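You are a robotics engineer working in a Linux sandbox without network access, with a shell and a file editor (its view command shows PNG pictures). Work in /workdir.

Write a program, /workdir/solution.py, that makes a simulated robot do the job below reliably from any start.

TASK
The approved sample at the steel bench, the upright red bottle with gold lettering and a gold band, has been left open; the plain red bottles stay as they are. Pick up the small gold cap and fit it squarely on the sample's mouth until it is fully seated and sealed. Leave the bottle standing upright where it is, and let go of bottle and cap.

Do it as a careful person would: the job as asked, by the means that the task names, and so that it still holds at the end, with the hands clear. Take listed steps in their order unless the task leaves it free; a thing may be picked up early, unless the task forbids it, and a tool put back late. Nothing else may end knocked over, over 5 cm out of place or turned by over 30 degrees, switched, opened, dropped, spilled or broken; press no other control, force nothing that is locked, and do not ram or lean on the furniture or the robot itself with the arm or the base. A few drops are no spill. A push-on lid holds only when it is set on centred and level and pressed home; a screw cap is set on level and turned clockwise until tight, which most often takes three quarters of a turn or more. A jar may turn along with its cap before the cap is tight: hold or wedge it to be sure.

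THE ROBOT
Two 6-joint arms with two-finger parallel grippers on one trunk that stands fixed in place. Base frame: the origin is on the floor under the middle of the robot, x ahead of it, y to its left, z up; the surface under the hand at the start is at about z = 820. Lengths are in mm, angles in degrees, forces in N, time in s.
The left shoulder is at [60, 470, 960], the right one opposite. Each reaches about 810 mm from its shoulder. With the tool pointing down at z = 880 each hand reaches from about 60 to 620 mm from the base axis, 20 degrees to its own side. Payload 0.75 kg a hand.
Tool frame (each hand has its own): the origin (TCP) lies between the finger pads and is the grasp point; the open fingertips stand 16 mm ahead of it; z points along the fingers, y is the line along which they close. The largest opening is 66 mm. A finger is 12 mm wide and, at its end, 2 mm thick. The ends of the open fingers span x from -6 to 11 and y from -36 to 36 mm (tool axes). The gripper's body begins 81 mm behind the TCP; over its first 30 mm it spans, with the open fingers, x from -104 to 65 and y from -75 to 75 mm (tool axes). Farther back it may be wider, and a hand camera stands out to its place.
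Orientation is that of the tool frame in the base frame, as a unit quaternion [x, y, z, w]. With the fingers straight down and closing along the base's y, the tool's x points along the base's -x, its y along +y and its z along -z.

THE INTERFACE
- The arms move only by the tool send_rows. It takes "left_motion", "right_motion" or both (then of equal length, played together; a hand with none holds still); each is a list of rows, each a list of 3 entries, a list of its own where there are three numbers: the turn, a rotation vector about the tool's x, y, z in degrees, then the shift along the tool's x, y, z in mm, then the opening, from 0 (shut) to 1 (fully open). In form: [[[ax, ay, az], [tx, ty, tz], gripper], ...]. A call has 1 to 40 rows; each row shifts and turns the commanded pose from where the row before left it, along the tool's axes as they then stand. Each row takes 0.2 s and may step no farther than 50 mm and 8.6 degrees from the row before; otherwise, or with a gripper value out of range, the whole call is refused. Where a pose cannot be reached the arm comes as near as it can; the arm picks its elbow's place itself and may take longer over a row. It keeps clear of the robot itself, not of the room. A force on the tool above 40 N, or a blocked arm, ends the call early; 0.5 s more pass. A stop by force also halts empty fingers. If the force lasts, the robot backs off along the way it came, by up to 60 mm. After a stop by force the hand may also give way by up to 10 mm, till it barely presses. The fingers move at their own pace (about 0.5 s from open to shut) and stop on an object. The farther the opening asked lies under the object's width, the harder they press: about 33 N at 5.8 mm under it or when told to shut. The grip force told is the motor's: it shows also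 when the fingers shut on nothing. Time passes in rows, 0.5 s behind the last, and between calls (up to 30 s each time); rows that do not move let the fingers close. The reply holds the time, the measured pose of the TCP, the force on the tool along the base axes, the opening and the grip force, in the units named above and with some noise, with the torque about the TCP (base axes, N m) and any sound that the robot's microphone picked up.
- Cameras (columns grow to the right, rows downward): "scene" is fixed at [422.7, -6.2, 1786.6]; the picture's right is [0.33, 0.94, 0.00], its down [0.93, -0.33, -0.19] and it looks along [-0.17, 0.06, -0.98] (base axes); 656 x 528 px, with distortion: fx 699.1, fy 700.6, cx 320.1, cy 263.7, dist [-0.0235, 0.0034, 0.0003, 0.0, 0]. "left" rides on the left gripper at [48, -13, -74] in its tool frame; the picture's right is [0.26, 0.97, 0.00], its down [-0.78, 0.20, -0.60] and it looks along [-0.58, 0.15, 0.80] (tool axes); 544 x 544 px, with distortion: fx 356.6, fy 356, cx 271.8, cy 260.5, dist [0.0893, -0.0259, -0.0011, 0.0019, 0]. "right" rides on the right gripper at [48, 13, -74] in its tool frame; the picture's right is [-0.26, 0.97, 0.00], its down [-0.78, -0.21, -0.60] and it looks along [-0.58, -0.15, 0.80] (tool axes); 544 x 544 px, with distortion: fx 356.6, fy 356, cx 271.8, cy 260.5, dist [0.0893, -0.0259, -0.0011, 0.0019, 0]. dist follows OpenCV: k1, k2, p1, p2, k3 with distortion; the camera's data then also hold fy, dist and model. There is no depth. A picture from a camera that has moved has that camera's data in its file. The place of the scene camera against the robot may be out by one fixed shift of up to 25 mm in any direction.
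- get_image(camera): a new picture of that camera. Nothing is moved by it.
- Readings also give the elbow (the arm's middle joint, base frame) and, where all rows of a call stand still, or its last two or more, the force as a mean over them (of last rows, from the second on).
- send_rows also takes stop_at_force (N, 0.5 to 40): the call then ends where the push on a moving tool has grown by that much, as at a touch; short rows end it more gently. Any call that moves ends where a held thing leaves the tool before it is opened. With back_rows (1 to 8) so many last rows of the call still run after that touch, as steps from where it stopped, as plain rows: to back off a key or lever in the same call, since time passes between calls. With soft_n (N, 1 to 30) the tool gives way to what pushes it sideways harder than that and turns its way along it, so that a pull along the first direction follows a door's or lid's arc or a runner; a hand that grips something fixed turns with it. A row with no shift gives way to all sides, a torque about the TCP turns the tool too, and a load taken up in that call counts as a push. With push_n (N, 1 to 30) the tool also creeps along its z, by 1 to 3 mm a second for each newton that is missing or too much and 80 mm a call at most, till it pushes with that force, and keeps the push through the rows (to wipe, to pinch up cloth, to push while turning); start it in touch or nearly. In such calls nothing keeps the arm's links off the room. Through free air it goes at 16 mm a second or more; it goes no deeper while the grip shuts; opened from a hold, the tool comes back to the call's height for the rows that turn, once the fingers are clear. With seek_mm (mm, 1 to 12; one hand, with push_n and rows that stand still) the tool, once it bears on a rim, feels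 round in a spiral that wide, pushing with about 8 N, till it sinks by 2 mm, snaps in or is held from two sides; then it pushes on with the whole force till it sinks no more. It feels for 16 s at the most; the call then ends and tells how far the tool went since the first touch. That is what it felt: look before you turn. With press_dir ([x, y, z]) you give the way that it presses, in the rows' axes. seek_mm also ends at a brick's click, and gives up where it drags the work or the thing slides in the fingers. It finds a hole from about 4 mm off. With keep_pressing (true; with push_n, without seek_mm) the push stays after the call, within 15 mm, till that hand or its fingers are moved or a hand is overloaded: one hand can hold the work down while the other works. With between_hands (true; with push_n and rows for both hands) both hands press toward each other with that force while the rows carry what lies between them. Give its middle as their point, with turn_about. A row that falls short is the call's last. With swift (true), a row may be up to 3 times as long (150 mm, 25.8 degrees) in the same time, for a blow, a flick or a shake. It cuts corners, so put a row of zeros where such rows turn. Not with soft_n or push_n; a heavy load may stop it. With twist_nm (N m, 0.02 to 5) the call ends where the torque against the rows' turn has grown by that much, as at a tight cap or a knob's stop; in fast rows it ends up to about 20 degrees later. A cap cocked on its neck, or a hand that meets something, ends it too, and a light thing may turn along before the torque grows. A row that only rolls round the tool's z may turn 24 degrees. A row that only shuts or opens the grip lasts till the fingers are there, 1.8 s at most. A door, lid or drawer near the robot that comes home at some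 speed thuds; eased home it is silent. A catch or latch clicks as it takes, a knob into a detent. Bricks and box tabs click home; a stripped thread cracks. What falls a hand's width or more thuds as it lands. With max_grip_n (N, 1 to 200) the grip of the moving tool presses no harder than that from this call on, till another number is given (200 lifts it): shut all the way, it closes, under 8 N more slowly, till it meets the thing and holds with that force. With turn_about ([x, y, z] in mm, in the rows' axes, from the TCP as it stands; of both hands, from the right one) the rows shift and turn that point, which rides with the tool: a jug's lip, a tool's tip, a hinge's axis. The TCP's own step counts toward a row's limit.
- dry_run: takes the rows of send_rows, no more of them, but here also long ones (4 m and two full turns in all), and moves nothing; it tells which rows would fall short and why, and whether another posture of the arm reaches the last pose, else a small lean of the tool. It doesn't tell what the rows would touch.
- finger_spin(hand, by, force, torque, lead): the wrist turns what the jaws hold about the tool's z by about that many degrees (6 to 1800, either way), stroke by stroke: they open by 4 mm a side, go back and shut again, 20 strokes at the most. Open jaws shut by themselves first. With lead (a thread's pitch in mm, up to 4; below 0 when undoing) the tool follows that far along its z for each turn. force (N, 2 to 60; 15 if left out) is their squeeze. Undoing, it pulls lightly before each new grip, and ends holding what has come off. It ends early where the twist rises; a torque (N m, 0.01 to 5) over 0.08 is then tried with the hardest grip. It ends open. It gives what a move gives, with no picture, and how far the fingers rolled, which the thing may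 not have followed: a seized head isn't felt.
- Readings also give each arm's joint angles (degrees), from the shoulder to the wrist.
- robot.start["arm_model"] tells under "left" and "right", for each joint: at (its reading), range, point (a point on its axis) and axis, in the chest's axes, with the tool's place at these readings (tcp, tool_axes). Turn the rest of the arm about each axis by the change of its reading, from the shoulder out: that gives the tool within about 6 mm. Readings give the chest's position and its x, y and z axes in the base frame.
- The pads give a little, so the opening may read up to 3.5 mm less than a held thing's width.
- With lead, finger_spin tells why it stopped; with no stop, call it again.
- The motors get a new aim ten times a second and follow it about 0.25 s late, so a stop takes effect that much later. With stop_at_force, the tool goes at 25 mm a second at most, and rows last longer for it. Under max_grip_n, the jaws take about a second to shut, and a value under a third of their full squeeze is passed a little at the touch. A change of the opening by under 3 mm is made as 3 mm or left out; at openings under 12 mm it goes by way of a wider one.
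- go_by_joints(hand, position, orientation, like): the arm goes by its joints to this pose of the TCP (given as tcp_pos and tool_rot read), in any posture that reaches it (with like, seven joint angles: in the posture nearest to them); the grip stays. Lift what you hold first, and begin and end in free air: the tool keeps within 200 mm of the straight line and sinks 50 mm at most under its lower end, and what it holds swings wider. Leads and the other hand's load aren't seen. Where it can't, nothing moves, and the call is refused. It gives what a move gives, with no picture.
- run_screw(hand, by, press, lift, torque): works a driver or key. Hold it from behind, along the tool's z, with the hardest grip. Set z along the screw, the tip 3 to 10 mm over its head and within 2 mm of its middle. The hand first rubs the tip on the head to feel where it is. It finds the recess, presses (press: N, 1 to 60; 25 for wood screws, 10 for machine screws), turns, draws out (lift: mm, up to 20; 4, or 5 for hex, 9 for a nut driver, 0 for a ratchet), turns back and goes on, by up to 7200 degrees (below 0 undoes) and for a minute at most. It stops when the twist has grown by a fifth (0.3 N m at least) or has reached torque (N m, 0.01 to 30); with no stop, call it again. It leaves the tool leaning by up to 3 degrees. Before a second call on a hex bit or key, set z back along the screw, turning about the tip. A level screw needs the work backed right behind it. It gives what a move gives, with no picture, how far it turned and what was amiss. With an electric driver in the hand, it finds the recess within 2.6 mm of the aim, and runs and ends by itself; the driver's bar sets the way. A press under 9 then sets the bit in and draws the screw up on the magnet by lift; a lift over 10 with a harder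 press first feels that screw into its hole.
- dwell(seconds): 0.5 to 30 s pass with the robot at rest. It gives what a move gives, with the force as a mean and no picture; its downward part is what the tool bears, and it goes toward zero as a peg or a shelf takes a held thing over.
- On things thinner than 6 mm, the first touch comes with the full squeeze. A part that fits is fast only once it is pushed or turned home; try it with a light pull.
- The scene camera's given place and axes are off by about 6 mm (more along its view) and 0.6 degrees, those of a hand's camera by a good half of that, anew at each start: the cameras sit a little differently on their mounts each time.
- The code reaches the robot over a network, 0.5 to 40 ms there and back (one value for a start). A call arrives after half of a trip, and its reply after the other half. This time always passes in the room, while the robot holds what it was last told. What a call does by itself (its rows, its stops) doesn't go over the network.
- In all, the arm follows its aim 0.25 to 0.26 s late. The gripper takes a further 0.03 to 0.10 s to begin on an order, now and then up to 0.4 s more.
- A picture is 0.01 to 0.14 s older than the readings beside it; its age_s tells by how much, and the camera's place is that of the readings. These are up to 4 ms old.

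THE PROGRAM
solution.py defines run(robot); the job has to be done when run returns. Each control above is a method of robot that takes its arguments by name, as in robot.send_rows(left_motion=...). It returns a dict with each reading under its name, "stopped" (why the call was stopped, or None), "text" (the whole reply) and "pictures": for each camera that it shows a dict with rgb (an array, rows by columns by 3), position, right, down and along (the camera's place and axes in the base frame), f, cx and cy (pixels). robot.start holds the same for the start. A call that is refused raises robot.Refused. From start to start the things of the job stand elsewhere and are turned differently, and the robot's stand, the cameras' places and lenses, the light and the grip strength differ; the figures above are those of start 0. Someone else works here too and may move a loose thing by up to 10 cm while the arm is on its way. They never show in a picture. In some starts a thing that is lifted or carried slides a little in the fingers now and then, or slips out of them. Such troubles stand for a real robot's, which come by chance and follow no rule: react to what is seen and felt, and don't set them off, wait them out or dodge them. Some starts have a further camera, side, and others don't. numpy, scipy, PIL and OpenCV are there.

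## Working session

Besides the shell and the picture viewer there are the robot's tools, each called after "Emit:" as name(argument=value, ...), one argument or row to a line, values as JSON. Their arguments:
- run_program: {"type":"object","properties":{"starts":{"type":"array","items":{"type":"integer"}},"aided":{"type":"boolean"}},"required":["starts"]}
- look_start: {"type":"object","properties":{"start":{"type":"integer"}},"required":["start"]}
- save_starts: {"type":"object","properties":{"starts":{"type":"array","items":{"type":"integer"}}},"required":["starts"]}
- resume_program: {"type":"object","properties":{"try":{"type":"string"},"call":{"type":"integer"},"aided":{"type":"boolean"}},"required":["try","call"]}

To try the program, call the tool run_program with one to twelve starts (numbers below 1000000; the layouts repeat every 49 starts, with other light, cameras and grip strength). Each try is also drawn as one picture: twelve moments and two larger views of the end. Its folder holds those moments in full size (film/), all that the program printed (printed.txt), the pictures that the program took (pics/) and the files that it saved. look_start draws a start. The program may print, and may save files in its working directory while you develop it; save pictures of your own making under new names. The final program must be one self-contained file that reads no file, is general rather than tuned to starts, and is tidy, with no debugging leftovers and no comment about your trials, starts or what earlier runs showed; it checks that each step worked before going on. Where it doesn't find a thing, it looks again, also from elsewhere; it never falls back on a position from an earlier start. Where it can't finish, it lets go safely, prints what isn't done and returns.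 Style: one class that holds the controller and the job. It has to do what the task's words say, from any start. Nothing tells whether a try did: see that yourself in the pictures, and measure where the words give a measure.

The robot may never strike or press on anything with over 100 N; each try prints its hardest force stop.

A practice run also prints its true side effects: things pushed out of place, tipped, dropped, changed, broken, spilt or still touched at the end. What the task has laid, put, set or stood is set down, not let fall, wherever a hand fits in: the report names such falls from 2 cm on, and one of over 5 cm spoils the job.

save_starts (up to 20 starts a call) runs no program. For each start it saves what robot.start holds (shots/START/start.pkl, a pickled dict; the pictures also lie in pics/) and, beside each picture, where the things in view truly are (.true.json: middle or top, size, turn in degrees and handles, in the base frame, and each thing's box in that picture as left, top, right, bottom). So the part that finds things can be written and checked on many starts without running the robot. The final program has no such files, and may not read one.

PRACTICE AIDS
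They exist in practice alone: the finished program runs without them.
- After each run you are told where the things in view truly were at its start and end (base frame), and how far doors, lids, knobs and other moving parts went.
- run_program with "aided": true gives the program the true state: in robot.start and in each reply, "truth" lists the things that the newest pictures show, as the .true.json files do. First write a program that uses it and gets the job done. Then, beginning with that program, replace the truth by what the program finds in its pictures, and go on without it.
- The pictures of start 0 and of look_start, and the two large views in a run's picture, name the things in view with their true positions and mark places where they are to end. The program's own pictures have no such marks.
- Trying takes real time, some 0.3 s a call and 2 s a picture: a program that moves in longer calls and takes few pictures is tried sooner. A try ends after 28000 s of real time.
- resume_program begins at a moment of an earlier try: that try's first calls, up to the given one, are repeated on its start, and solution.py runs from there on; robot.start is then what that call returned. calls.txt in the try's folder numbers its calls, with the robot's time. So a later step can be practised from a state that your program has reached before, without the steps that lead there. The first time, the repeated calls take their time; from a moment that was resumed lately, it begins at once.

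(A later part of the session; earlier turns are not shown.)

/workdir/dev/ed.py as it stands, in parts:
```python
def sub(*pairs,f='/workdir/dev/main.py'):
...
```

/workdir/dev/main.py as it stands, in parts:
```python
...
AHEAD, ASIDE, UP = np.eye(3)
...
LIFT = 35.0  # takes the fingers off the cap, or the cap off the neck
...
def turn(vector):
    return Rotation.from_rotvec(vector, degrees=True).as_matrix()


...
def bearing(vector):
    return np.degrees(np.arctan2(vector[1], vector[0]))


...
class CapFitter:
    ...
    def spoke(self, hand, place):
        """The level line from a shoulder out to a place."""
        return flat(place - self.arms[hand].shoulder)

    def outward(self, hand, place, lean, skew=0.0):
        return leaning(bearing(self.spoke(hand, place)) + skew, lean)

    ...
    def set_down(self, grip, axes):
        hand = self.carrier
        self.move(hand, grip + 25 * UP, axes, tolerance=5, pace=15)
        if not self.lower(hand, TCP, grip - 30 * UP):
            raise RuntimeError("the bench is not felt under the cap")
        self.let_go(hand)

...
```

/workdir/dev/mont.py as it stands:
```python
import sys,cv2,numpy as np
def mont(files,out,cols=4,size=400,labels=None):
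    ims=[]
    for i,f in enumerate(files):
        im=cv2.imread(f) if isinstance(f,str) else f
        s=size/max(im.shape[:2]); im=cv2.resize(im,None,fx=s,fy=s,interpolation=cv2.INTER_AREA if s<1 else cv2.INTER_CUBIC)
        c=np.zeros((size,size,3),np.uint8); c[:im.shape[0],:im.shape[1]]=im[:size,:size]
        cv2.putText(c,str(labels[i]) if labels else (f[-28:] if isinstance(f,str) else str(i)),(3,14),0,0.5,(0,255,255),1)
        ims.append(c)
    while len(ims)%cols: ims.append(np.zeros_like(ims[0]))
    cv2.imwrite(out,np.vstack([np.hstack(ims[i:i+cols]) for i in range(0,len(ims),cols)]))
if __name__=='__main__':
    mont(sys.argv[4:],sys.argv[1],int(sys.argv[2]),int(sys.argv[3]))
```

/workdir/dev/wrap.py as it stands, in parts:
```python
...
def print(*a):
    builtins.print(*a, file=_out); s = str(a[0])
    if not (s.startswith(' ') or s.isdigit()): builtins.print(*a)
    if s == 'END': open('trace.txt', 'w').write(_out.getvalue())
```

```bash
cd /workdir; sed -n 420,800p dev/main.py
```

```text
    return None


def lettering(view, bottle):
    """The share of a bottle's near side that bears gold marks."""
    angles = np.radians(bearing(view.origin - bottle.origin) + np.linspace(-65, 65, 60))
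    wall = np.array([ring(height, np.interp(height, (-208, -70), (38, 48)), angles)
                     for height in np.arange(-195, -70, 1.5)])
    pixels = project(view, bottle.origin + wall @ swing(UP, bottle.axis).T)
    shades = np.log(sample(view.rgb, pixels) + 8)
    yellowness = shades[..., 1] - shades[..., 2]
    return np.mean(yellowness > np.percentile(yellowness, 35) + 0.25)


def bare_steps(view, cap):
    """Steps from the cap to places on the bench well away from any edge or thing."""
    steps = np.arange(-240, 241, 2.0)
    offsets = np.stack(np.meshgrid(steps, steps, 0), -1)[:, :, 0]
    pixels = project(view, cap.origin + offsets @ swing(UP, cap.axis).T)
    grey = cv2.medianBlur(np.log(view.rgb.mean(2) + 20), 5)
    edges = cv2.morphologyEx(grey, cv2.MORPH_GRADIENT, disc(5)) + view.fingers
    away = np.linalg.norm(offsets, axis=2)
    smooth = (sample(edges, pixels) < 0.16) & in_picture(view, pixels) | (away < 30)
    room = 2 * cv2.distanceTransform(smooth.astype(np.uint8), cv2.DIST_L2, 5)
    _, regions = cv2.connectedComponents((room > 10).astype(np.uint8))
    bare = (room > CAP_RADIUS + 25) & (regions == regions[away == 0])
    return offsets[::6, ::6][bare[::6, ::6]]


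class CapFitter:
    """Controller for the two soft arms, and the job that they do."""

    def __init__(self, robot):
        self.robot = robot
        self.reading = robot.start
        self.fixed_cameras = [name for name in robot.start["pictures"] if name not in HANDS]
        self.arms = {hand: self.describe_arm(hand) for hand in HANDS}
        self.mouth = None  # of the sample, as last seen
        self.plain_bottles = []
        self.carrier = None  # the hand that holds the cap
        self.held = None  # the cap's rim and axis in that hand's tool frame
        self.taken_from = None  # the cap's place and the tool's axes at the grasp
        self.capped = False  # the cap is on the neck
        self.square = False  # it is seen all the way down and straight
        self.snapped = False  # it was heard to snap home
        self.presses = 0
        for hand in HANDS:
            self.align(hand, make_view(robot.start["pictures"][hand]))

    # ------------------------------------------------------------------ arms

    def describe_arm(self, hand):
        start = self.robot.start
        model = start["arm_model"][hand]
        shoulder, elbow, wrist = np.array(model["point"])[[1, 3, 5]]
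        position, axes = self.pose(hand)
        camera = start["pictures"][hand]
        return SimpleNamespace(
            shoulder=start["chest position"] + shoulder @ np.array(start["chest axes"]),
            upper=length(elbow - shoulder), fore=length(wrist - elbow),
            hand=length(model["tcp"] - wrist),
            eye=(camera["position"] - position) @ axes, sight=camera["along"] @ axes,
            darkness=0.0, misplaced=np.zeros(3),
            play=PLAY.copy(), sag=SAG.copy(), opening=1.0, aim=None, sinking=False)

    def pose(self, hand):
        return (np.array(self.reading[hand + "_tcp_pos"], float),
                Rotation.from_quat(self.reading[hand + "_tool_rot"]).as_matrix())

    def where(self, hand, point):
        position, axes = self.pose(hand)
        return position + axes @ point

    def posture(self, hand):
        return self.inverse(hand, *self.pose(hand))

    def to_wrist(self, hand, position, axes):
        arm = self.arms[hand]
        return position - arm.hand * axes[:, 2] - arm.shoulder

    def forward(self, hand, posture):
        arm = self.arms[hand]
        upper = turn(UP * posture[0]) @ turn(ASIDE * posture[1])
        fore = upper @ turn(ASIDE * posture[2])
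        axes = fore @ turn(posture[3:]) @ leaning(0, 90)
        return (arm.shoulder + arm.upper * upper[:, 0] + arm.fore * fore[:, 0]
                + arm.hand * axes[:, 2]), axes

    def inverse(self, hand, position, axes):
        arm = self.arms[hand]
        wrist = self.to_wrist(hand, position, axes)
        cosine = (wrist @ wrist - arm.upper ** 2 - arm.fore ** 2) / (2 * arm.upper * arm.fore)
        bend = np.arccos(np.clip(cosine, -0.99, 0.99))
        rise = (np.arctan2(wrist[2], length(wrist[:2]))
                + np.arctan2(arm.fore * np.sin(bend), arm.upper + arm.fore * np.cos(bend)))
        shoulder, elbow = np.degrees([-rise, bend])
        fore = turn(UP * bearing(wrist)) @ turn(ASIDE * (shoulder + elbow))
        return np.r_[bearing(wrist), shoulder, elbow,
                     turn_vector(fore.T @ axes @ leaning(0, 90).T)]

    def levers(self, hand, point):
        """How far a point of the tool goes for a degree of each joint."""
        posture = self.posture(hand)
        poses = [self.forward(hand, posture + step) for step in 0.01 * np.eye(6)]
        moved = np.array([position + axes @ point for position, axes in poses])
        return (moved - self.where(hand, point)).T / 0.01

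    def spoke(self, hand, place):
        """The level line from a shoulder out to a place."""
        return flat(place - self.arms[hand].shoulder)

    def outward(self, hand, place, lean, skew=0.0):
        return leaning(bearing(self.spoke(hand, place)) + skew, lean)

    def stretch(self, hand, place, lean, skew=0.0):
        return length(self.to_wrist(hand, place, self.outward(hand, place, lean, skew)))

    def easy_lean(self, hand, place, least=LEANS[0], skew=0.0):
        """The smallest lean that lets the arm work at a place with a bent elbow."""
        return next((lean for lean in range(least, LEANS[1], 2)
                     if self.stretch(hand, place, lean, skew) < EASY_REACH), LEANS[1])

    # ---------------------------------------------------------------- motion

    def send(self, hand, aim, pace):
        """Take the commanded pose to that of a posture, straight where that can be.

        Rows cannot take the wrist through its stretched position, and they need
        a known pose to start from; in those cases the arm goes by its joints.
        """
        arm = self.arms[hand]
        arm.sinking = False
        pitches = self.posture(hand)[4], aim[4]
        if arm.aim is not None and (min(pitches) > 10 or max(pitches) < -10):
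            start, axes = self.forward(hand, arm.aim)
            end, end_axes = self.forward(hand, aim)
            shift, twist = (end - start) @ axes, turn_vector(axes.T @ end_axes)
            count = int(np.clip(np.ceil(max(length(shift) / pace, length(twist) / 6)), 1, 38))
            arm.aim = aim
            self.play(hand, [(twist / count, shift @ turn(twist * row / count) / count)
                             for row in range(count)])
            if arm.aim is not None:
                return
        try:
            self.send_by_joints(hand, aim)
        except self.robot.Refused:
            self.send_by_joints(hand, (self.posture(hand) + aim) / 2)
            self.send_by_joints(hand, aim)

    def send_by_joints(self, hand, aim):
        if abs(aim[5]) < 4:
            aim = np.r_[aim[:5], np.clip(aim[5], -0.3 * abs(aim[4]), 0.3 * abs(aim[4]))]
        position, axes = self.forward(hand, aim)
        reply = self.robot.go_by_joints(
            hand=hand, position=position.tolist(),
            orientation=Rotation.from_matrix(axes).as_quat().tolist(),
            like=[*self.reading[hand + "_joint angles"][:4], 0, float(aim[4]), 0])
        self.arms[hand].aim = aim
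        self.take_in(hand, reply)

    def play(self, hand, steps):
        """Play steps of turn and shift, and let the arm come to rest."""
        rows = [[twist.tolist(), shift.tolist(), self.arms[hand].opening]
                for twist, shift in steps + [np.zeros((2, 3))] * 2]
        self.take_in(hand, self.robot.send_rows(**{hand + "_motion": rows}))

    def take_in(self, hand, reply):
        """Note a move's readings and sounds, and what it has done to the commanded poses."""
        self.reading = reply
        if any(line.startswith("heard") and "snap" in line for line in reply["text"].splitlines()):
            self.capped = self.snapped = True
        dropped = self.carrier and (reply[self.carrier + "_gripper_width"] < CAP_HEIGHT - 8
                                    or "left the tool" in reply["text"])
        if reply["stopped"]:
            for name, arm in self.arms.items():
                arm.aim, arm.sinking = None if dropped else self.posture(name), False
        elif "out of reach" in reply["text"]:
            self.arms[hand].aim = None
        if dropped:
            self.carrier = None
            raise RuntimeError("the cap slipped out of the fingers")

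    def set_opening(self, hand, opening):
        self.arms[hand].opening = opening
        self.play(hand, [])

    def drive(self, hand, change, pace=30.0, free=True):
        """Turn the joints by so much, aiming beyond friction's dead band.

        Joints that are to stand still are aimed at the band's middle. Moves in
        free air also teach where the band lies.
        """
        arm = self.arms[hand]
        before, way = self.posture(hand), np.sign(change)
        self.send(hand, before + change + arm.sag + way * arm.play, pace)
        if free and not self.reading["stopped"]:
            went = self.posture(hand) - before
            moved = abs(went) > 0.3 * PLAY
            way = np.where(moved, np.sign(went), way)
            error = arm.aim - before - went - arm.sag - way * arm.play
            error *= moved | (error * way > 0)
            arm.sag += 0.45 * error
            arm.play = np.clip(arm.play + 0.25 * way * error, 0.6 * PLAY, 1.5 * PLAY)

    def move(self, hand, place, axes, point=TCP, tolerance=20.0, pace=30.0):
        """Bring a point of the tool to a place, with the tool turned as given."""
        goal = self.inverse(hand, place - axes @ point, axes)
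        self.drive(hand, goal - self.posture(hand), pace)
        for _ in range(1 if self.reading["stopped"] else 4):
            error = place - self.where(hand, point)
            change = goal - self.posture(hand)
            change[abs(change) < 1 + tolerance / 10] = 0
            if length(error) < tolerance and not change[3:].any():
                return
            if length(error) < 25:
                levers = self.levers(hand, point)
                change[:3] = np.linalg.solve(levers[:, :3], error - levers[:, 3:] @ change[3:])
            self.drive(hand, change, min(pace, 15))
        if length(place - self.where(hand, point)) > tolerance + 15:
            raise RuntimeError(f"the {hand} arm does not get where it is sent")

    def descent(self, hand):
        """The joints' turns that sink the tool by a millimetre."""
        position, axes = self.pose(hand)
        return self.inverse(hand, position - UP, axes) - self.posture(hand)

    def lower(self, hand, point, place, tolerance=3.0):
        """Sink a point of the tool to a place in small steps; tell if it met something.

        While shoulder and elbow keep turning one way, their friction does not
        show, so sideways errors are mended by the azimuth and the wrist alone.
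        """
        arm = self.arms[hand]
        if not arm.sinking:
            self.drive(hand, self.descent(hand) * (0, 1, 1, 0, 1, 0), pace=8, free=False)
        unmet, snapped = 0.0, self.snapped
        for _ in range(24):
            before = self.where(hand, point)
            error = flat(place - before)
            step = np.clip((before - place)[2], 0, 3)
            if unmet > 6.5 or self.snapped != snapped or step < 1 and length(error) < tolerance:
                break
            ways = np.c_[self.descent(hand), np.eye(6)[:, [0, 4]]]
            amounts = np.linalg.solve(self.levers(hand, point) @ ways, 0.7 * error - step * UP)
            self.send(hand, arm.aim + ways @ amounts.clip((0, -1, -1), (6, 1, 1)), pace=4)
            sunk = (before - self.where(hand, point))[2]
            unmet = 0.0 if sunk > 0.6 * step else unmet + step - sunk
        arm.sinking = True
        return unmet > 6.5

    def load(self, hand):
        """The upward push on the tool that the shoulder's torque stands for."""
        lever = self.pose(hand)[0] - self.arms[hand].shoulder
        torque = (np.cross(lever, self.reading[hand + "_force"])
                  + 1000 * np.array(self.reading[hand + "_ft_torque"]))
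        return torque @ np.cross(lever, UP) / length(flat(lever)) ** 2

    def lift(self, hand, height=LIFT, back=0.0):
        position, axes = self.pose(hand)
        self.move(hand, position + height * UP + back * np.cross(UP, axes[:, 1]), axes, pace=8)

    def rise(self, hand):
        """Go up to travel height, drawing back as far as the elbow needs."""
        position, axes = self.pose(hand)
        if position[2] < TRAVEL_HEIGHT - 20:
            self.move(hand, self.overhead(hand, position, axes), axes)

    def overhead(self, hand, position, axes):
        place = flat(position) + UP * max(position[2], TRAVEL_HEIGHT)
        for _ in range(25):
            if length(self.to_wrist(hand, place, axes)) > EASY_REACH:
                place -= 10 * unit(self.spoke(hand, place))
        return place

    def travel(self, hand, position, axes):
        """Go to a pose by a way that leads over the bottles."""
        if length(flat(position - self.pose(hand)[0])) > 60:
            self.rise(hand)
            if position[2] < TRAVEL_HEIGHT - 30:
                self.move(hand, self.overhead(hand, position, axes), axes)
        self.move(hand, position, axes)

    def rest(self, hand, inward=50):
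        """Park a hand high and near its shoulder, turned inward by so many degrees."""
        shoulder = self.arms[hand].shoulder
        azimuth = -inward * np.sign(shoulder[1])
        position = flat(shoulder) + turn(UP * azimuth) @ (270 * AHEAD) + UP * (TRAVEL_HEIGHT + 30)
        if length(position - self.pose(hand)[0]) > 25:
            self.travel(hand, position, leaning(azimuth, 10))

    # ----------------------------------------------------------------- sight

    def look(self, camera):
        view = make_view(self.robot.get_image(camera=camera)["pictures"][camera])
        if camera in HANDS:
            self.align(camera, view)
        return view

    def align(self, hand, view):
        """Mend the place of a hand's camera by where its fingers show, and mask them."""
        arm, width = self.arms[hand], self.reading[hand + "_gripper_width"]
        position, axes = self.pose(hand)
        outlines = [position + ((FINGER + width / 2 * ASIDE) * (1, side, 1))[::side] @ axes.T
                    for side in (-1, 1)]
        if width > FULL_WIDTH - 0.5:
            arm.darkness = arm.darkness - np.log(view.rgb.mean(2) + 20)
            tips = zip(*(stations(view, outline[:len(FINGER_END)], 4) for outline in outlines))
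            arm.misplaced = best_shift(view, arm.darkness, *map(np.vstack, tips), 15) @ axes
        view.origin -= axes @ arm.misplaced
        for outline in outlines:
            cv2.fillPoly(view.fingers, [project(view, outline).astype(np.int32)], 1)
        view.fingers = cv2.dilate(view.fingers, disc(13))

    def vantage(self, hand, target, distance, lean, skew=0.0):
        """The pose from which a hand's camera looks at a target, more steeply near the shoulder."""
        arm = self.arms[hand]
        position = target
        for _ in range(8):
            axes = self.outward(hand, position, lean, skew)
            position = target - axes @ (arm.eye + distance * arm.sight)
            lean -= max(190 - length(self.spoke(hand, position)), 0) / 5
        return position, axes

    def watch(self, hand, mouth):
        """Post a hand where it sees a whole bottle and leaves room for the other."""
        for step in range(8):
            position, axes = self.vantage(hand, mouth - 25 * UP, 255 + 20 * step, 22 + 2 * step)
            if length(self.to_wrist(hand, position, axes)) < EASY_REACH + 10:
                break
        if length(position - self.pose(hand)[0]) > 20:
            self.travel(hand, position, axes)

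    def within_reach(self, place):
        return place[0] > 150 and any(
            self.stretch(hand, place, 55) < FULL_REACH for hand in HANDS)

    def nearest_hand(self, place):
        return min(HANDS, key=lambda hand: length(place - self.arms[hand].shoulder))

    def sightings(self, solid):
        """Places where a solid may stand: by the fixed cameras, then by the hands."""
        for camera in self.fixed_cameras:
            yield list(filter(self.within_reach, patches(self.look(camera), solid)))
        for azimuth, hand in product((50, 20, -10), HANDS):
            self.rest(OTHER[hand])
            self.rest(hand, azimuth)
            for camera in [hand] + self.fixed_cameras * (azimuth < 0):
                yield list(filter(self.within_reach, patches(self.look(camera), solid)))

    def ask_watcher(self, cap):
        """The mouth and axis of the bottle for the carrying hand, by what the other one sees."""
        view = self.look(OTHER[self.carrier])
        bottle = locate(view, BOTTLE, self.mouth, 30)
        if bottle is None or length(bottle.origin - self.mouth) > 45:
            raise RuntimeError("the sample is not where it was")
        far_cap = fit(view, CAP, cap.origin, cap.axis, 35, 5)
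        if far_cap.support < 0.3:
            raise RuntimeError("the watching hand does not see the cap")
        frame = swing(far_cap.axis, cap.axis)
        return SimpleNamespace(origin=cap.origin + frame @ (bottle.origin - far_cap.origin),
                               axis=frame @ bottle.axis, looks=0)

    def sight_mouth(self, known):
        """Improve on what is known of the mouth by a close look at the neck."""
        view = self.look(self.carrier)
        cap = self.see_held_cap(view)
        if not (known and known.looks):
            known = self.ask_watcher(cap)
        if length(flat(cap.origin - known.origin)) > 18:
            return known
        neck = fit_neck(view, known.origin, known.axis, cap)
        if neck.lead < 1.25:
            return known
        share = 0.6 if known.looks and length(neck.origin - known.origin) < 2.5 else 1.0
        return SimpleNamespace(origin=known.origin + share * (neck.origin - known.origin),
                               axis=unit((known.looks + 1) * known.axis + neck.axis),
                               looks=known.looks + 1)

    def see_held_cap(self, view):
        position, axes = self.pose(self.carrier)
        cap = SimpleNamespace(origin=position + axes @ self.held.rim, axis=axes @ self.held.axis)
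```

```bash
cd /workdir; sed -n 800,1200p dev/main.py; cat dev/wrap.py dev/fault.py
```

```text
        cap = SimpleNamespace(origin=position + axes @ self.held.rim, axis=axes @ self.held.axis)
        for pivots, radius in (((0, -9, 9, -18, 18), 6), ((0, -5, 5), 2)):
            grip = cap.origin + GRIP_HEIGHT * cap.axis
            trials = [turn(pivot * axes[:, 1]) @ cap.axis for pivot in pivots]
            cap = max((fit(view, CAP, grip - GRIP_HEIGHT * axis, axis, radius, 6)
                       for axis in trials), key=lambda found: found.support * found.evidence)
        if cap.support < 0.35:
            raise RuntimeError("the cap is not seen in the fingers")
        self.held = SimpleNamespace(rim=(cap.origin - position) @ axes, axis=cap.axis @ axes)
        return cap

    # ------------------------------------------------------------------- job

    def find_sample(self):
        """Tell the sample from the plain bottles by its gold marks."""
        for places in self.sightings(BOTTLE):
            for place in sorted(places, key=lambda place: length(flat(place))):
                for hand in reversed(HANDS):
                    if self.stretch(hand, place, 55) > FULL_REACH + 90:
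                        continue
                    self.watch(hand, place)
                    view = self.look(hand)
                    bottle = locate(view, BOTTLE, place, 40)
                    if bottle and lettering(view, bottle) > 0.02:
                        self.plain_bottles = [spot for spot in places if spot is not place]
                        self.inspect(view, bottle)
                        return
                    self.rest(hand)
        raise RuntimeError("the sample bottle is not found")

    def inspect(self, view, bottle):
        """Note where the sample stands, and whether and how it wears the cap."""
        seat = bottle.origin - SEAT_DEPTH * bottle.axis
        cap = max((fit(view, CAP, seat, bottle.axis, radius, 6) for radius in (4, 15)),
                  key=lambda found: found.support)
        askew = np.degrees(length(cap.axis - bottle.axis))
        aside = length(np.cross(cap.origin - seat, unit(seat - view.origin)))
        self.mouth = bottle.origin
        seen = cap.support > 0.45 and length(cap.origin - seat) < 25
        self.capped = seen or self.snapped
        self.square = seen and aside < 7 and askew < 8

    def room(self, hand, grip, lean, skew=0.0):
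        """The room that the bottles and the arm's reach leave a hand on its way in to a grip."""
        axes = self.outward(hand, grip, lean, skew)
        wrist = self.to_wrist(hand, grip, axes)
        forearm = self.arms[hand].shoulder + wrist - np.outer((0, 60, 120), unit(wrist))
        parts = np.vstack([grip + HAND_CORNERS @ axes.T, forearm])
        parts = parts + np.outer(range(0, 130, 30), np.cross(UP, axes[:, 1]))[:, None]
        girths = BOTTLE_RADIUS + np.r_[np.zeros(len(HAND_CORNERS)), [40] * 3]
        return min(AMPLE_ROOM + EASY_REACH - length(wrist), length(self.spoke(hand, grip)) - 265,
                   *((np.linalg.norm(flat(parts - bottle), axis=2) - girths).min()
                     for bottle in [self.mouth, *self.plain_bottles]))

    def way_in(self, hand, place):
        """Skew and axes with which a hand best takes the cap at a place, and how awkwardly."""
        grip, least, ways = place + GRIP_HEIGHT * UP, LEANS[0], []
        if self.serves(hand):
            least = self.easy_lean(hand, self.mouth + GRIP_HEIGHT * UP)
        for skew in sorted(range(-50, 51, 10), key=abs):
            lean = self.easy_lean(hand, grip, least, skew)
            room = self.room(hand, grip, lean, skew)
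            ways.append(SimpleNamespace(
                skew=skew, axes=self.outward(hand, grip, lean, skew), room=room,
                cost=4 * max(AMPLE_ROOM - room, 0) + 2 * (lean - LEANS[0]) + abs(skew)))
            if room >= AMPLE_ROOM:
                break
        return min(ways, key=lambda way: way.cost)

    def serves(self, hand):
        return self.stretch(hand, self.mouth + GRIP_HEIGHT * UP, 55) < FULL_REACH

    def approach(self, hand, cap, axes, heights):
        """Come up to the cap by two stages, looking at each; give it as last seen."""
        back = np.cross(UP, axes[:, 1])
        for distance, height in zip((55, 18), heights):
            self.move(hand, cap.origin + distance * back + (GRIP_HEIGHT + height) * UP, axes,
                      tolerance=6, pace=15)
            before, cap = cap, locate(self.look(hand), CAP, cap.origin, distance / 3)
            if cap is None or length(cap.origin - before.origin) > 35:
                raise RuntimeError("the cap is not where it was")
        return cap

    def spot_cap(self, hand, place):
        """Look closely for the cap near a place on the bench."""
        self.rest(OTHER[hand])
        self.travel(hand, *self.vantage(hand, place, 250, 22, self.way_in(hand, place).skew))
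        return locate(self.look(hand), CAP, place, 40)

    def find_cap(self):
        """Find the loose cap; give the hand that best takes it, and the cap as that one sees it."""
        tried = []
        for places in self.sightings(CAP):
            for place in sorted(places, key=lambda place: length(flat(place - self.mouth))):
                hand = min(HANDS, key=lambda hand: self.way_in(hand, place).cost
                           + (0 if self.serves(hand) else 45))
                if (self.way_in(hand, place).room < 0
                        or length(flat(place - self.mouth)) > SEARCH_RADIUS
                        or sum(length(place - other) < 30 for other in tried) > 1):
                    continue
                cap = self.spot_cap(hand, place)
                if cap and self.way_in(hand, cap.origin).room > -10:
                    return hand, cap
                tried.append(place)
                self.rest(hand)
        raise RuntimeError("the gold cap is not found within reach")

    def pick(self, hand, cap, axes):
        """Take the cap and draw it out the way the hand came in."""
        cap = self.approach(hand, cap, axes, (35, 12))
        self.move(hand, cap.origin + GRIP_HEIGHT * UP, axes, tolerance=2.5, pace=5)
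        self.set_opening(hand, 0.0)
        if not -8 < self.reading[hand + "_gripper_width"] - 2 * CAP_RADIUS < 2.5:
            raise RuntimeError("the fingers missed the cap")
        position, axes = self.pose(hand)
        self.carrier, self.taken_from = hand, (position, axes)
        self.held = SimpleNamespace(rim=(cap.origin - position) @ axes * (1, 0, 1), axis=UP @ axes)
        self.lift(hand, back=25)

    def shift(self, hand, place, grasp, cost):
        """Move the cap from a place to the spot of bare bench that costs least; give that spot.

        From the cap as it is seen, grasp gives the tool's axes for taking and for leaving it.
        """
        def effort(step):
            return cost(place + step) + 0.6 * length(step)

        wish = min(lathe([(0, 10), (0, 50), (0, 90), (0, 130)])[::6], key=effort)
        self.rest(OTHER[hand])
        self.travel(hand, *self.vantage(hand, place + wish, 380, 5))
        view = self.look(hand)
        cap = locate(view, CAP, place, 30)
        steps = bare_steps(view, cap) if cap else []
        if not len(steps):
            raise RuntimeError("no bare bench is seen beside the cap")
        step = min(steps, key=effort)
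        cap = self.spot_cap(hand, place)
        if cap is None or length(cap.origin - place) > 35:
            raise RuntimeError("the cap is not where it was")
        taking, leaving = grasp(cap)
        self.pick(hand, cap, taking)
        grip = self.taken_from[0]
        swung = turn(UP * (bearing(self.spoke(hand, grip + step)) - bearing(self.spoke(hand, grip))))
        if cap.fallen:
            self.lift(hand, 2 * LIFT)
            self.move(hand, grip + step + 3 * LIFT * UP, swung @ leaving)
        self.set_down(grip + step, swung @ leaving)
        return grip + step - GRIP_HEIGHT * UP

    def tumble(self, place):
        """Tip a fallen cap on to its next side, or turn one that lies crosswise lengthwise."""
        hand = self.nearest_hand(place)

        def grasp(cap):
            skew = 0.0
            if cap.heading is not None:
                skew = (cap.heading - bearing(self.spoke(hand, place)) + 90) % 180 - 90
            if abs(skew) < 25:
                return (self.outward(hand, place, TIPPING_LEANS[0], skew),
                        self.outward(hand, place, TIPPING_LEANS[1]))
            axes = self.outward(hand, place, self.easy_lean(hand, place, least=0))
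            return axes @ turn(-skew * UP), axes

        self.shift(hand, place, grasp, lambda spot: -4 * min(
            AMPLE_ROOM, *(self.room(hand, spot, lean) - 20 for lean in TIPPING_LEANS)))

    def fetch(self, hand, cap):
        """Get the cap into a hand that reaches the sample, if need be by way of the bench."""
        if not self.serves(hand):
            giver, hand = hand, OTHER[hand]
            axes = self.way_in(giver, cap.origin).axes
            place = self.shift(giver, cap.origin, lambda _: (axes, axes),
                               lambda spot: self.way_in(hand, spot).cost)
            cap = self.spot_cap(hand, place)
            if cap is None or cap.fallen:
                raise RuntimeError("the cap does not stand where it was put")
        self.pick(hand, cap, self.way_in(hand, cap.origin).axes)

    def set_down(self, grip, axes):
        hand = self.carrier
        self.move(hand, grip + 25 * UP, axes, tolerance=5, pace=15)
        if not self.lower(hand, TCP, grip - 30 * UP):
            raise RuntimeError("the bench is not felt under the cap")
        self.let_go(hand)

    def let_go(self, hand):
        """Take the load off the arm, open the fingers and lift them off."""
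        self.drive(hand, np.zeros(6), pace=10, free=False)
        self.carrier = None
        self.set_opening(hand, 1.0)
        self.lift(hand)

    def stand_clear(self):
        """Put a cap that is still carried back where it stood, and park both hands open."""
        if self.carrier and not self.capped:
            grip, axes = self.taken_from
            self.lift(self.carrier)
            self.rest(OTHER[self.carrier])
            self.travel(self.carrier, grip + 60 * UP, axes)
            self.set_down(grip, axes)
        for hand in HANDS:
            if self.arms[hand].opening < 1:
                self.let_go(hand)
        for hand in HANDS:
            self.rest(hand)

    def levelled(self, up):
        """Axes of the carrying hand that bring the cap's axis into a direction."""
        axes = self.pose(self.carrier)[1]
        if not LEANS[0] - 12 < np.degrees(np.arccos(-self.held.axis[2])) < LEANS[1] + 8:
            raise RuntimeError("the cap has tipped in the fingers")
        return swing(axes @ self.held.axis, up) @ axes

    def centre(self, hand):
        """Bring the cap level and a finger's width over the mouth; give the mouth."""
        mouth = None
        for allowed_tilt in np.radians(np.linspace(1.2, 4, 8)):
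            mouth = self.sight_mouth(mouth)
            place = mouth.origin + HOVER * mouth.axis
            tilt = length(self.pose(hand)[1] @ self.held.axis - mouth.axis)
            off = length(self.where(hand, self.held.rim) - place)
            if mouth.looks and tilt < allowed_tilt and off < 5:
                return mouth
            self.move(hand, place, self.levelled(mouth.axis), self.held.rim, tolerance=3, pace=8)
        raise RuntimeError("the cap is not seen at rest over the mouth")

    def plumbed(self, mouth):
        """Where the rim has to go to meet a mouth that the tilted camera shows leaning."""
        rim = self.where(self.carrier, self.held.rim)
        return rim + swing(mouth.axis, UP) @ (mouth.origin - rim)

    def dip(self, hand, bias):
        """Lower the cap onto the mouth, and lift it again unless it goes over the neck."""
        mouth = self.centre(hand)
        self.lower(hand, self.held.rim, self.plumbed(mouth) + bias + 9 * UP, tolerance=1.5)
        place = self.plumbed(self.sight_mouth(mouth)) + bias
        self.lower(hand, self.held.rim, place + 3 * UP, tolerance=0.6)
        self.lower(hand, self.held.rim, place - (SEAT_DEPTH + 8) * UP)
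        cap = self.see_held_cap(self.look(hand))
        depth = (place - cap.origin)[2]
        cocked = CAP_RADIUS * length(cap.axis - mouth.axis)
        self.capped = self.snapped or cocked + 3.5 < depth < SEAT_DEPTH + 5
        if not self.capped:
            self.move(hand, place + HOVER * UP, self.pose(hand)[1], self.held.rim, 4, pace=4)

    def set_on(self):
        """Carry the cap to the sample and push it down the neck as far as the grip can."""
        hand = self.carrier
        self.rise(hand)
        self.see_held_cap(self.look(hand))
        axes = self.levelled(UP)
        back = -unit(self.spoke(hand, self.mouth))
        axes = turn(UP * (bearing(back) - bearing(np.cross(UP, axes[:, 1])))) @ axes
        self.move(hand, self.mouth + 30 * UP + 65 * back, axes, self.held.rim, tolerance=8)
        self.watch(OTHER[hand], self.mouth)
        for bias in (0, 0, 1, -1, 0, 0):
            self.dip(hand, bias * back)
            if self.capped:
                self.bear_down(hand, self.held.rim, 12)
                self.let_go(hand)
                return
        raise RuntimeError("the cap does not go over the neck")

    def bear_down(self, hand, point, most):
        """Press straight down with growing force till the cap snaps home."""
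        arm = self.arms[hand]
        posture = self.posture(hand)
        give = np.degrees(np.degrees(-self.levers(hand, point)[2]) / STIFFNESS)
        aim = posture + arm.sag + np.eye(6)[1] * arm.play
        for force in np.arange(3, most + 1, 3):
            if self.snapped or self.load(hand) > 36:
                break
            aim += 0.7 * (posture - self.posture(hand)) * (1, 0, 1, 1, 1, 1)
            self.send(hand, aim + force * give, pace=4)
            if self.reading["stopped"]:
                break

    def press_on_top(self):
        """Press the cap that sits on the neck home with the shut fingertips."""
        hand = self.nearest_hand(self.mouth)
        self.rest(OTHER[hand])
        self.watch(hand, self.mouth)
        cap = locate(self.look(hand), CAP, self.mouth - SEAT_DEPTH * UP, 35)
        if cap is None:
            raise RuntimeError("the cap is not seen on the neck")
        axes = self.outward(hand, cap.origin, self.easy_lean(hand, self.mouth + GRIP_HEIGHT * UP))
        cap = self.approach(hand, cap, axes, (40, 35))
        top = cap.origin + CAP_HEIGHT * cap.axis
        self.set_opening(hand, 0.0)
        self.move(hand, top + 10 * UP, axes, FINGERTIP, tolerance=4, pace=5)
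        self.lower(hand, FINGERTIP, top - SEAT_DEPTH * UP)
        self.presses += 1
        self.bear_down(hand, FINGERTIP, 36)
        self.drive(hand, np.zeros(6), pace=10, free=False)
        self.move(hand, top + 20 * UP, axes, FINGERTIP, tolerance=6, pace=8)
        self.set_opening(hand, 1.0)

    def advance(self):
        """See how things stand and do the next step; tell whether none is left."""
        self.stand_clear()
        self.find_sample()
        if self.snapped or self.capped and self.presses == MOST_PRESSES:
            return True
        if self.capped:
            self.press_on_top()
            return False
        hand, cap = self.find_cap()
        if cap.fallen:
            self.tumble(cap.origin)
        else:
            self.fetch(hand, cap)
            self.set_on()
        return False

    def attempt(self, step):
        try:
            return step()
        except (RuntimeError, self.robot.Refused) as trouble:
            print("Setback:", trouble)
            return False

    def do_job(self):
        for _ in range(MOST_STEPS):
            if self.attempt(self.advance):
                break
        self.attempt(self.stand_clear)
        if not self.capped:
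            print("Not done: the cap is not on the sample.")
        elif not self.square:
            print("Not done: the cap is on the sample, but not seen to sit squarely.")
        elif not self.snapped:
            print("Not done: the cap is on the sample, but was not heard to snap home.")
        else:
            print("Done: the cap is seated on the sample.")


def run(robot):
    CapFitter(robot).do_job()


# ---- development wrapper: logs estimates beside the truth ----
import pickle, traceback, inspect
np.set_printoptions(precision=2, suppress=True, linewidth=220)
_fit = fit
FITS = []
def fit(view, solid, guess, upright, radius, *a, **k):
    f = _fit(view, solid, guess, upright, radius, *a, **k)
    FITS.append(dict(n=view.n, cam=view.cam, solid=solid.colour, guess=np.array(guess), up=np.array(upright), radius=radius, args=a, out=dict(vars(f)), by=inspect.stack()[1].function))
    print('    fit', view.n, view.cam, solid.colour, f.origin, 'ax', np.degrees(f.axis), 'sup %.2f' % f.support)
    return f
_fit_neck = fit_neck
def fit_neck(view, mouth, axis, cap):
    f = _fit_neck(view, mouth, axis, cap)
    FITS.append(dict(n=view.n, cam=view.cam, solid='neck', guess=np.array(mouth), up=np.array(axis), cap=dict(vars(cap)), out=dict(vars(f), support=f.lead), by='neck'))
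    return f
_lettering = lettering
def lettering(v, b):
    s = _lettering(v, b); print('    lettering %.3f' % s); return s
class Spy:
    def __init__(s, robot):
        s.r = robot; s.start = robot.start; s.Refused = robot.Refused; s.n = 0; s.truth = {}; s.log = []; s.last = robot.start; s.maxtilt = 0; s.note(robot.start, 'start')
    def note(s, rep, tag):
        t = rep.get('truth') or []
        for o in (t.get('things', t) if isinstance(t, dict) else t): s.truth[o['name']] = o
        s.cap = s.truth.get('gold bottle cap'); s.bot = s.truth.get('approved sample bottle')
        if s.bot: s.maxtilt = max(s.maxtilt, s.bot['tilt'])
        r = {k: v for k, v in rep.items() if k not in ('pictures', 'truth')}
        r['pics'] = {c: {k: v for k, v in p.items() if k != 'rgb'} for c, p in (rep.get('pictures') or {}).items()}
        r.update(n=s.n, tag=tag, cap=s.cap, bot=s.bot); s.log.append(r); s.n += 1
        return rep
    def rel(s):
        if not (s.cap and s.bot): return ''
        return 'TRUE rel %s tilt %s %s' % (np.array(s.cap['centre']) - s.bot['centre'] - [0, 0, 117.5], s.cap['tilt'], s.bot['tilt'])
    def get_image(s, **k): return s.note(s.r.get_image(**k), 'pic')
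    def go_by_joints(s, **k): return s.send_rows(**k)
    def send_rows(s, **k):
        st = [f.function for f in inspect.stack()[1:9]]
        tag = '<'.join([f for f in st if f not in ('play', 'send', 'shift', 'go_by_joints', 'drive', 'work', 'do_job', 'run', '<module>', 'main')][:3])
        h = k.get('hand') or [x for x in k if x.endswith('_motion')][0][:-7]
        r = s.note(s.r.go_by_joints(**k), 'J' + tag) if 'hand' in k else s.note(s.r.send_rows(**k), tag)
        aim = s.job.inverse(h, np.array(k['position']), Rotation.from_quat(k['orientation']).as_matrix()) if 'hand' in k else s.job.arms[h].aim
        if aim is None: aim = np.zeros(6)
        s.log[-1].update(hand=h, aim=aim.copy())
        ex = [l for l in r['text'].split('\n') if not l.startswith(('t:', 'left', 'right', 'chest'))]
        q = s.job.inverse(h, np.array(r[h + '_tcp_pos']), Rotation.from_quat(r[h + '_tool_rot']).as_matrix()); s.log[-1]['q'] = q
        print(s.n - 1, h[0], tag, r[h + '_tcp_pos'], 'F', r[h + '_force'], 'w', r[h + '_gripper_width'], 'lag', (aim - q).round(1), s.rel(), *ex)
        return r
class Dev(CapFitter):
    def see_held_cap(s, v):
        k = len(FITS)
        try: c = super().see_held_cap(v); FITS[k]['out'] = dict(vars(c)); return c
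        finally: FITS[k]['by'] = 'see_held_cap'; del FITS[k + 1:]
    def look(s, c):
        v = super().look(c); v.n = s.robot.n - 1; v.cam = c; return v
    def sight_mouth(s, known):
        m = super().sight_mouth(known); f = swing(m.axis, UP); g = f @ (s.where(s.carrier, s.held.rim) - m.origin); a = f @ s.pose(s.carrier)[1] @ s.held.axis
        s.robot.log[-1].update(gap=g, axis=a, looks=m.looks); return m
    def inspect(s, v, b):
        super().inspect(v, b); s.robot.log[-1].update(note='capped %s square %s lettering %.3f' % (s.capped, s.square, _lettering(v, b)))
    def dip(s, *a):
        super().dip(*a); s.dips = getattr(s, 'dips', '') + 'xO'[bool(s.capped)]
def run(robot):
    spy = Spy(robot)
    if not all(c in (robot.start.get('pictures') or {}) for c in HANDS):
        o = {h: float(robot.start[h + '_gripper_width'] > 60) for h in HANDS}
        spy.start = dict(robot.start, pictures={c: spy.get_image(camera=c)['pictures'][c] for c in ('scene',) + HANDS})
        spy.start.setdefault('arm_model', {h: dict(point=np.array([[60.0, 470.0, -48.1], [60.0, 470.0, 0.0], [60.0, 470.0, 0.0], [132.1, 345.8, 270.0], [223.7, 188.0, 352.0], [269.5, 109.1, 392.9]]) * (1, g, 1), tcp=[268.2, g * 111.3, 193.2]) for h, g in zip(HANDS, (1, -1))})
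    spy.job = job = Dev(spy)
    if spy.start is not robot.start:
        for h in HANDS: job.arms[h].opening = o[h]
    try: job.do_job()
    except Exception: print(traceback.format_exc())
    pickle.dump((spy.log, FITS), open('log.pkl', 'wb'))
    print('END t', job.reading['t'], 'calls', spy.n, 'snapped', job.snapped, 'dips', getattr(job, 'dips', []), 'presses', job.presses, spy.rel(), 'maxtilt', spy.maxtilt, 'stops', sum(bool(r['stopped']) for r in spy.log))
import builtins, io
_out = io.StringIO()
def print(*a):
    builtins.print(*a, file=_out); s = str(a[0])
    if not (s.startswith(' ') or s.isdigit()): builtins.print(*a)
    if s == 'END': open('trace.txt', 'w').write(_out.getvalue())

# ---- development only: fault injection ----
_Dev = Dev
class Dev(_Dev):
    def __init__(s, robot):
        super().__init__(robot)
        s.rng = np.random.default_rng(int(abs(sum(robot.start['left_tcp_pos']) * 10)))
        s.mode = MODES[s.rng.integers(len(MODES))]; s.done = False
        print('MODE', s.mode)
    def drop(s):
        s.done = True; h = s.carrier
        z = [0, 0, 0]
        s.take_in(h, s.robot.send_rows(**{h + '_motion': [[z, z, 0.65]] * 3 + [[z, z, 0.0]] * 5}))
    def see_held_cap(s, v):
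        if s.mode == 'top' and not s.done: s.drop()
        return super().see_held_cap(v)
    def centre(s, h):
        if s.mode == 'near' and not s.done: s.drop()
        m = super().centre(h)
        if s.mode == 'hover' and not s.done: s.drop()
        return m
    def rise(s, h):
        if s.mode == 'low' and s.carrier and not s.done:
            p, a = s.pose(h); s.move(h, p + 120 * UP, a); s.drop()
        super().rise(h)
    def spot_cap(s, h, place):
        if s.mode == 'moved' and not s.done:
            s.done = True; place = place + turn(UP * s.rng.uniform(60, 200)) @ (95 * AHEAD)
        return super().spot_cap(h, place)
    def advance(s):
        print('ADV cap', s.robot.cap and (s.robot.cap['centre'], s.robot.cap['tilt']))
        return super().advance()
MODES = ['top', 'low']
MOST_STEPS = 9
_fit_cap = fit_cap
def fit_cap(v, *a):
    c = _fit_cap(v, *a); FITS[:] = [f for f in FITS if not (f['n'] == v.n and f['by'] in ('fit_cap', '<genexpr>') and f['solid'] == 'gold')]
    FITS.append(dict(n=v.n, cam=v.cam, solid='gold', guess=a[0], radius=a[1], out=dict(vars(c)), by='locate')); return c
```

```bash
cd /workdir; python dev/ld.py runs/023_start2 105 124 | cut -c1-220; cat runs/023_start2/printed.txt | head -40; cat dev/show.py; cat dev/ed.py
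```

```text
105 l move<lift [285.0 108.0 863.1] F[-0 3 -9] L-9 w66 lag[-0.4 -2.9 -0.4 -0.1 0.0 0.2] T[-99.0 197.0 -220.5] 90 0
106 l move<rise [229.8 193.7 1113.0] F[-2 1 -9] L-7 w66 lag[0.2 -1.9 -0.6 0.2 0.1 -0.1] T[-99.0 197.0 -220.5] 90 0
107 l move<travel [231.7 266.2 1142.0] F[6 -9 9] L1 w66 lag[0.0 -1.3 0.2 -0.0 -0.5 -0.1] T[-99.0 197.0 -220.5] 90 0
109 r move<travel [289.2 -165.1 1097.9] F[-7 -11 -7] L-4 w66 lag[0.1 0.2 -1.0 -0.3 -0.5 0.1] T[-99.0 197.0 -220.5] 90 0
   110 r red [396.9 -86.4 1037.8] ax[1.6 -0.1] 0.72  
   110 r red [396.2 -86.8 1038.0] ax[1.5 -0.2] 0.71  
   110 r red [396.1 -86.9 1038.1] ax[1.5 -0.2] 0.71  
   110 r red [396.4 -86.7 1037.9] ax[1.5 -0.2] 0.71  
   110 r gold [396.5 -81.5 1016.2] ax[11.1 -0.8] 0.12  
   110 r gold [416.0 -68.4 1033.1] ax[7.0 2.3] 0.12  
   capped False square False lettering 0.163
112 r move<travel [221.5 -32.7 1108.9] F[-6 -17 -11] L-4 w66 lag[0.7 -0.6 -0.1 0.1 -0.5 -0.4] T[-99.0 197.0 -220.5] 90 0
113 r move<travel [231.7 14.5 903.0] F[2 4 6] L6 w66 lag[0.1 -0.2 0.1 0.2 -0.6 -0.1] T[-99.0 197.0 -220.5] 90 0
   114 r gold [296.1 111.9 817.3] ax[7.6 1.0] 0.67  
115 r move<approach [273.8 60.8 875.8] F[-2 2 5] L4 w66 lag[-0.2 -0.1 -0.1 0.0 -0.6 0.0] T[-99.0 197.0 -220.5] 90 0
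   116 r gold [292.6 109.0 821.1] ax[3.4 -2.7] 0.53  
117 r move<approach [285.1 90.8 853.2] F[-5 -16 2] L-1 w66 lag[0.2 -0.2 -0.7 0.4 -0.4 -0.3] T[-99.0 197.0 -220.5] 90 0
   118 r gold [297.2 111.0 816.4] ax[0.0 0.0] 0.77 True 125.79296842277108
119 r move<pick [295.7 111.0 837.0] F[-8 -18 3] L-0 w66 lag[-0.3 -0.3 -0.9 0.2 0.1 -0.0] T[-99.0 197.0 -220.5] 90 0
120 r move<pick [298.2 112.1 838.7] F[-1 2 -3] L-3 w66 lag[-0.2 -1.9 -0.3 -0.1 -0.5 -0.0] T[-99.0 197.0 -220.5] 90 0
121 r set_opening<pick [299.7 112.9 839.8] F[5 10 -1] L1 w26 lag[-0.1 -1.8 -0.5 -0.1 0.2 0.1] T[-100.0 189.0 -221.5] 90 0
122 r let_go<stand_clear [299.9 113.7 840.9] F[3 4 2] L2 w26 lag[-0.0 -1.0 -0.2 0.1 -0.3 -0.0] T[-99.0 190.0 -220.5] 90 0
123 r set_opening<let_go [300.0 113.6 840.7] F[2 4 0] L1 w66 lag[-0.1 -1.1 -0.1 0.1 -0.4 0.1] T[-99.0 188.0 -220.5] 90 0
MODE top
ADV cap ([450.0, 122.0, 833.0], 0)
Setback: the cap slipped out of the fingers
ADV cap ([347.0, 116.0, 833.0], 180)
ADV cap ([320.0, 200.0, 833.0], 180)
ADV cap ([291.0, 119.0, 839.0], 90)
Setback: the fingers missed the cap
ADV cap ([290.0, 111.0, 838.0], 90)
ADV cap ([354.0, 160.0, 839.0], 90)
ADV cap ([299.0, 210.0, 833.0], 0)
ADV cap ([390.0, -77.0, 1037.0], 0)
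Done: the cap is seated on the sample.
END t 424.1 calls 294 snapped True dips xO presses 0 TRUE rel [  0.    0.  -22.5] tilt 0 0 maxtilt 1 stops 0
from ld import *
import main as M
from mont import mont
def view(L,n):
    J=L[0].get('J')
    if J is None or J.n>=n:
        J=L[0]['J']=M.CapFitter.__new__(M.CapFitter);J.arms={h:M.SimpleNamespace(darkness=0.) for h in M.HANDS};J.reading=L[0];J.n=0
        d=os.path.dirname(next(r['file'] for r in L if 'file' in r))
        for h in M.HANDS:
            for p,rd in [(dict(L[0]['pics'][h],rgb=cv2.imread(d+'/000_%s.png'%h)[...,::-1]),L[0])]+[(picture(r),r['reading']) for r in L if r['tag']=='pic' and h in r['pics']][:1]:
                J.reading=rd;J.align(h,M.make_view(p))
    r=L[n];p=picture(r);c,=r['pics'];J.n=0
    J.reading=r['reading'];J.robot=M.SimpleNamespace(get_image=lambda camera:{'pictures':{camera:p}})
    return J.look(c)
def draw(v,fits,z=1):
    im=np.clip(v.rgb[...,::-1]+v.fingers[...,None]*[60,0,0],0,255).astype(np.uint8);im=cv2.resize(im,None,fx=z,fy=z,interpolation=cv2.INTER_CUBIC)
    for solid,o in fits:
        P=(M.neck_lines(v,o['origin'],o['axis'],6) if solid=='neck' else M.contour(v,M.CAP if solid=='gold' else M.BOTTLE,o['origin'],o['axis']))[0]
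        for p in M.project(v,P): cv2.circle(im,tuple(int(round(((a+.5)*z-.5)*8)) for a in p),7,(0,255,0),-1,cv2.LINE_AA,3)
    return im
if __name__=='__main__':
    L,F=load(sys.argv[1]);ns=[int(a) for a in sys.argv[2:]] or sorted({f['n'] for f in F})
    ims=[draw(view(L,n),[(f['solid'],f['out']) for f in F if f['n']==n]) for n in ns]
    mont(ims,'dev/m1.png',min(4,len(ns)),480 if len(ns)>3 else 544,ns)
def sub(*pairs,f='/workdir/dev/main.py'):
    s=open(f).read()
    for a,b in pairs:
        if isinstance(a,tuple):
            assert s.count(a[0])==1,(s.count(a[0]),a[0]); i=s.index(a[0]); j=s.index(a[1],i+1); s=s[:i]+b+s[j:]
        else:
            assert s.count(a)==1,(s.count(a),a); s=s.replace(a,b)
    open(f,'w').write(s)
```

```bash
cd /workdir; python dev/show.py runs/023_start2 114 116 118
```

```text
(no output)
```

View /workdir/dev/m1.png

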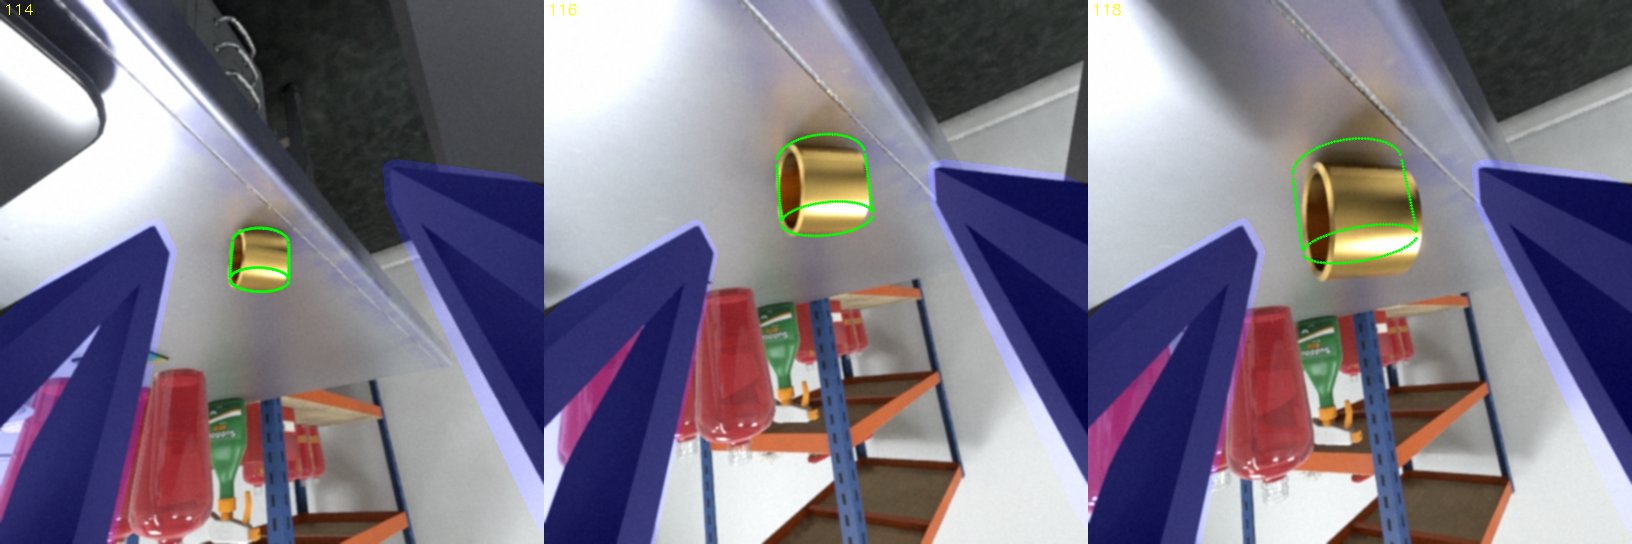

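```bash
cd /workdir/dev; cat > e.py <<'EOF'
from ed import sub
sub(("""        swung = turn(UP * (bearing(self.spoke(hand, grip + step)) - bearing(self.spoke(hand, grip))))
""","""        leaving = self.outward(hand, grip + step, 0) @ self.outward(hand, grip, 0).T @ leaving
"""),
("grip + step + 3 * LIFT * UP, swung @ leaving)","grip + step + 3 * LIFT * UP, leaving)"),
("self.set_down(grip + step, swung @ leaving)","self.set_down(grip + step, leaving)"))
EOF
python e.py; awk 'length>100' main.py; cd ..; cat dev/main.py dev/wrap.py > solution.py; python -c "
for b in ([813851, 989381, 261350, 54572, 164670, 118905, 390053, 910831, 258750, 399453, 570374, 107127],[602020, 261642, 13951, 766901, 428177, 191120, 961057, 909796, 803121, 167557, 836069, 75625],[145708, 648142, 647645, 466644, 133053, 2061, 913934, 5771, 219830, 811371, 226148, 174113]): print([n%49 for n in b])"
```

```text
[10, 22, 33, 35, 30, 31, 13, 19, 30, 5, 14, 13]
[6, 31, 35, 2, 15, 20, 20, 13, 11, 26, 31, 18]
[31, 19, 12, 17, 18, 3, 35, 38, 16, 29, 13, 16]
```

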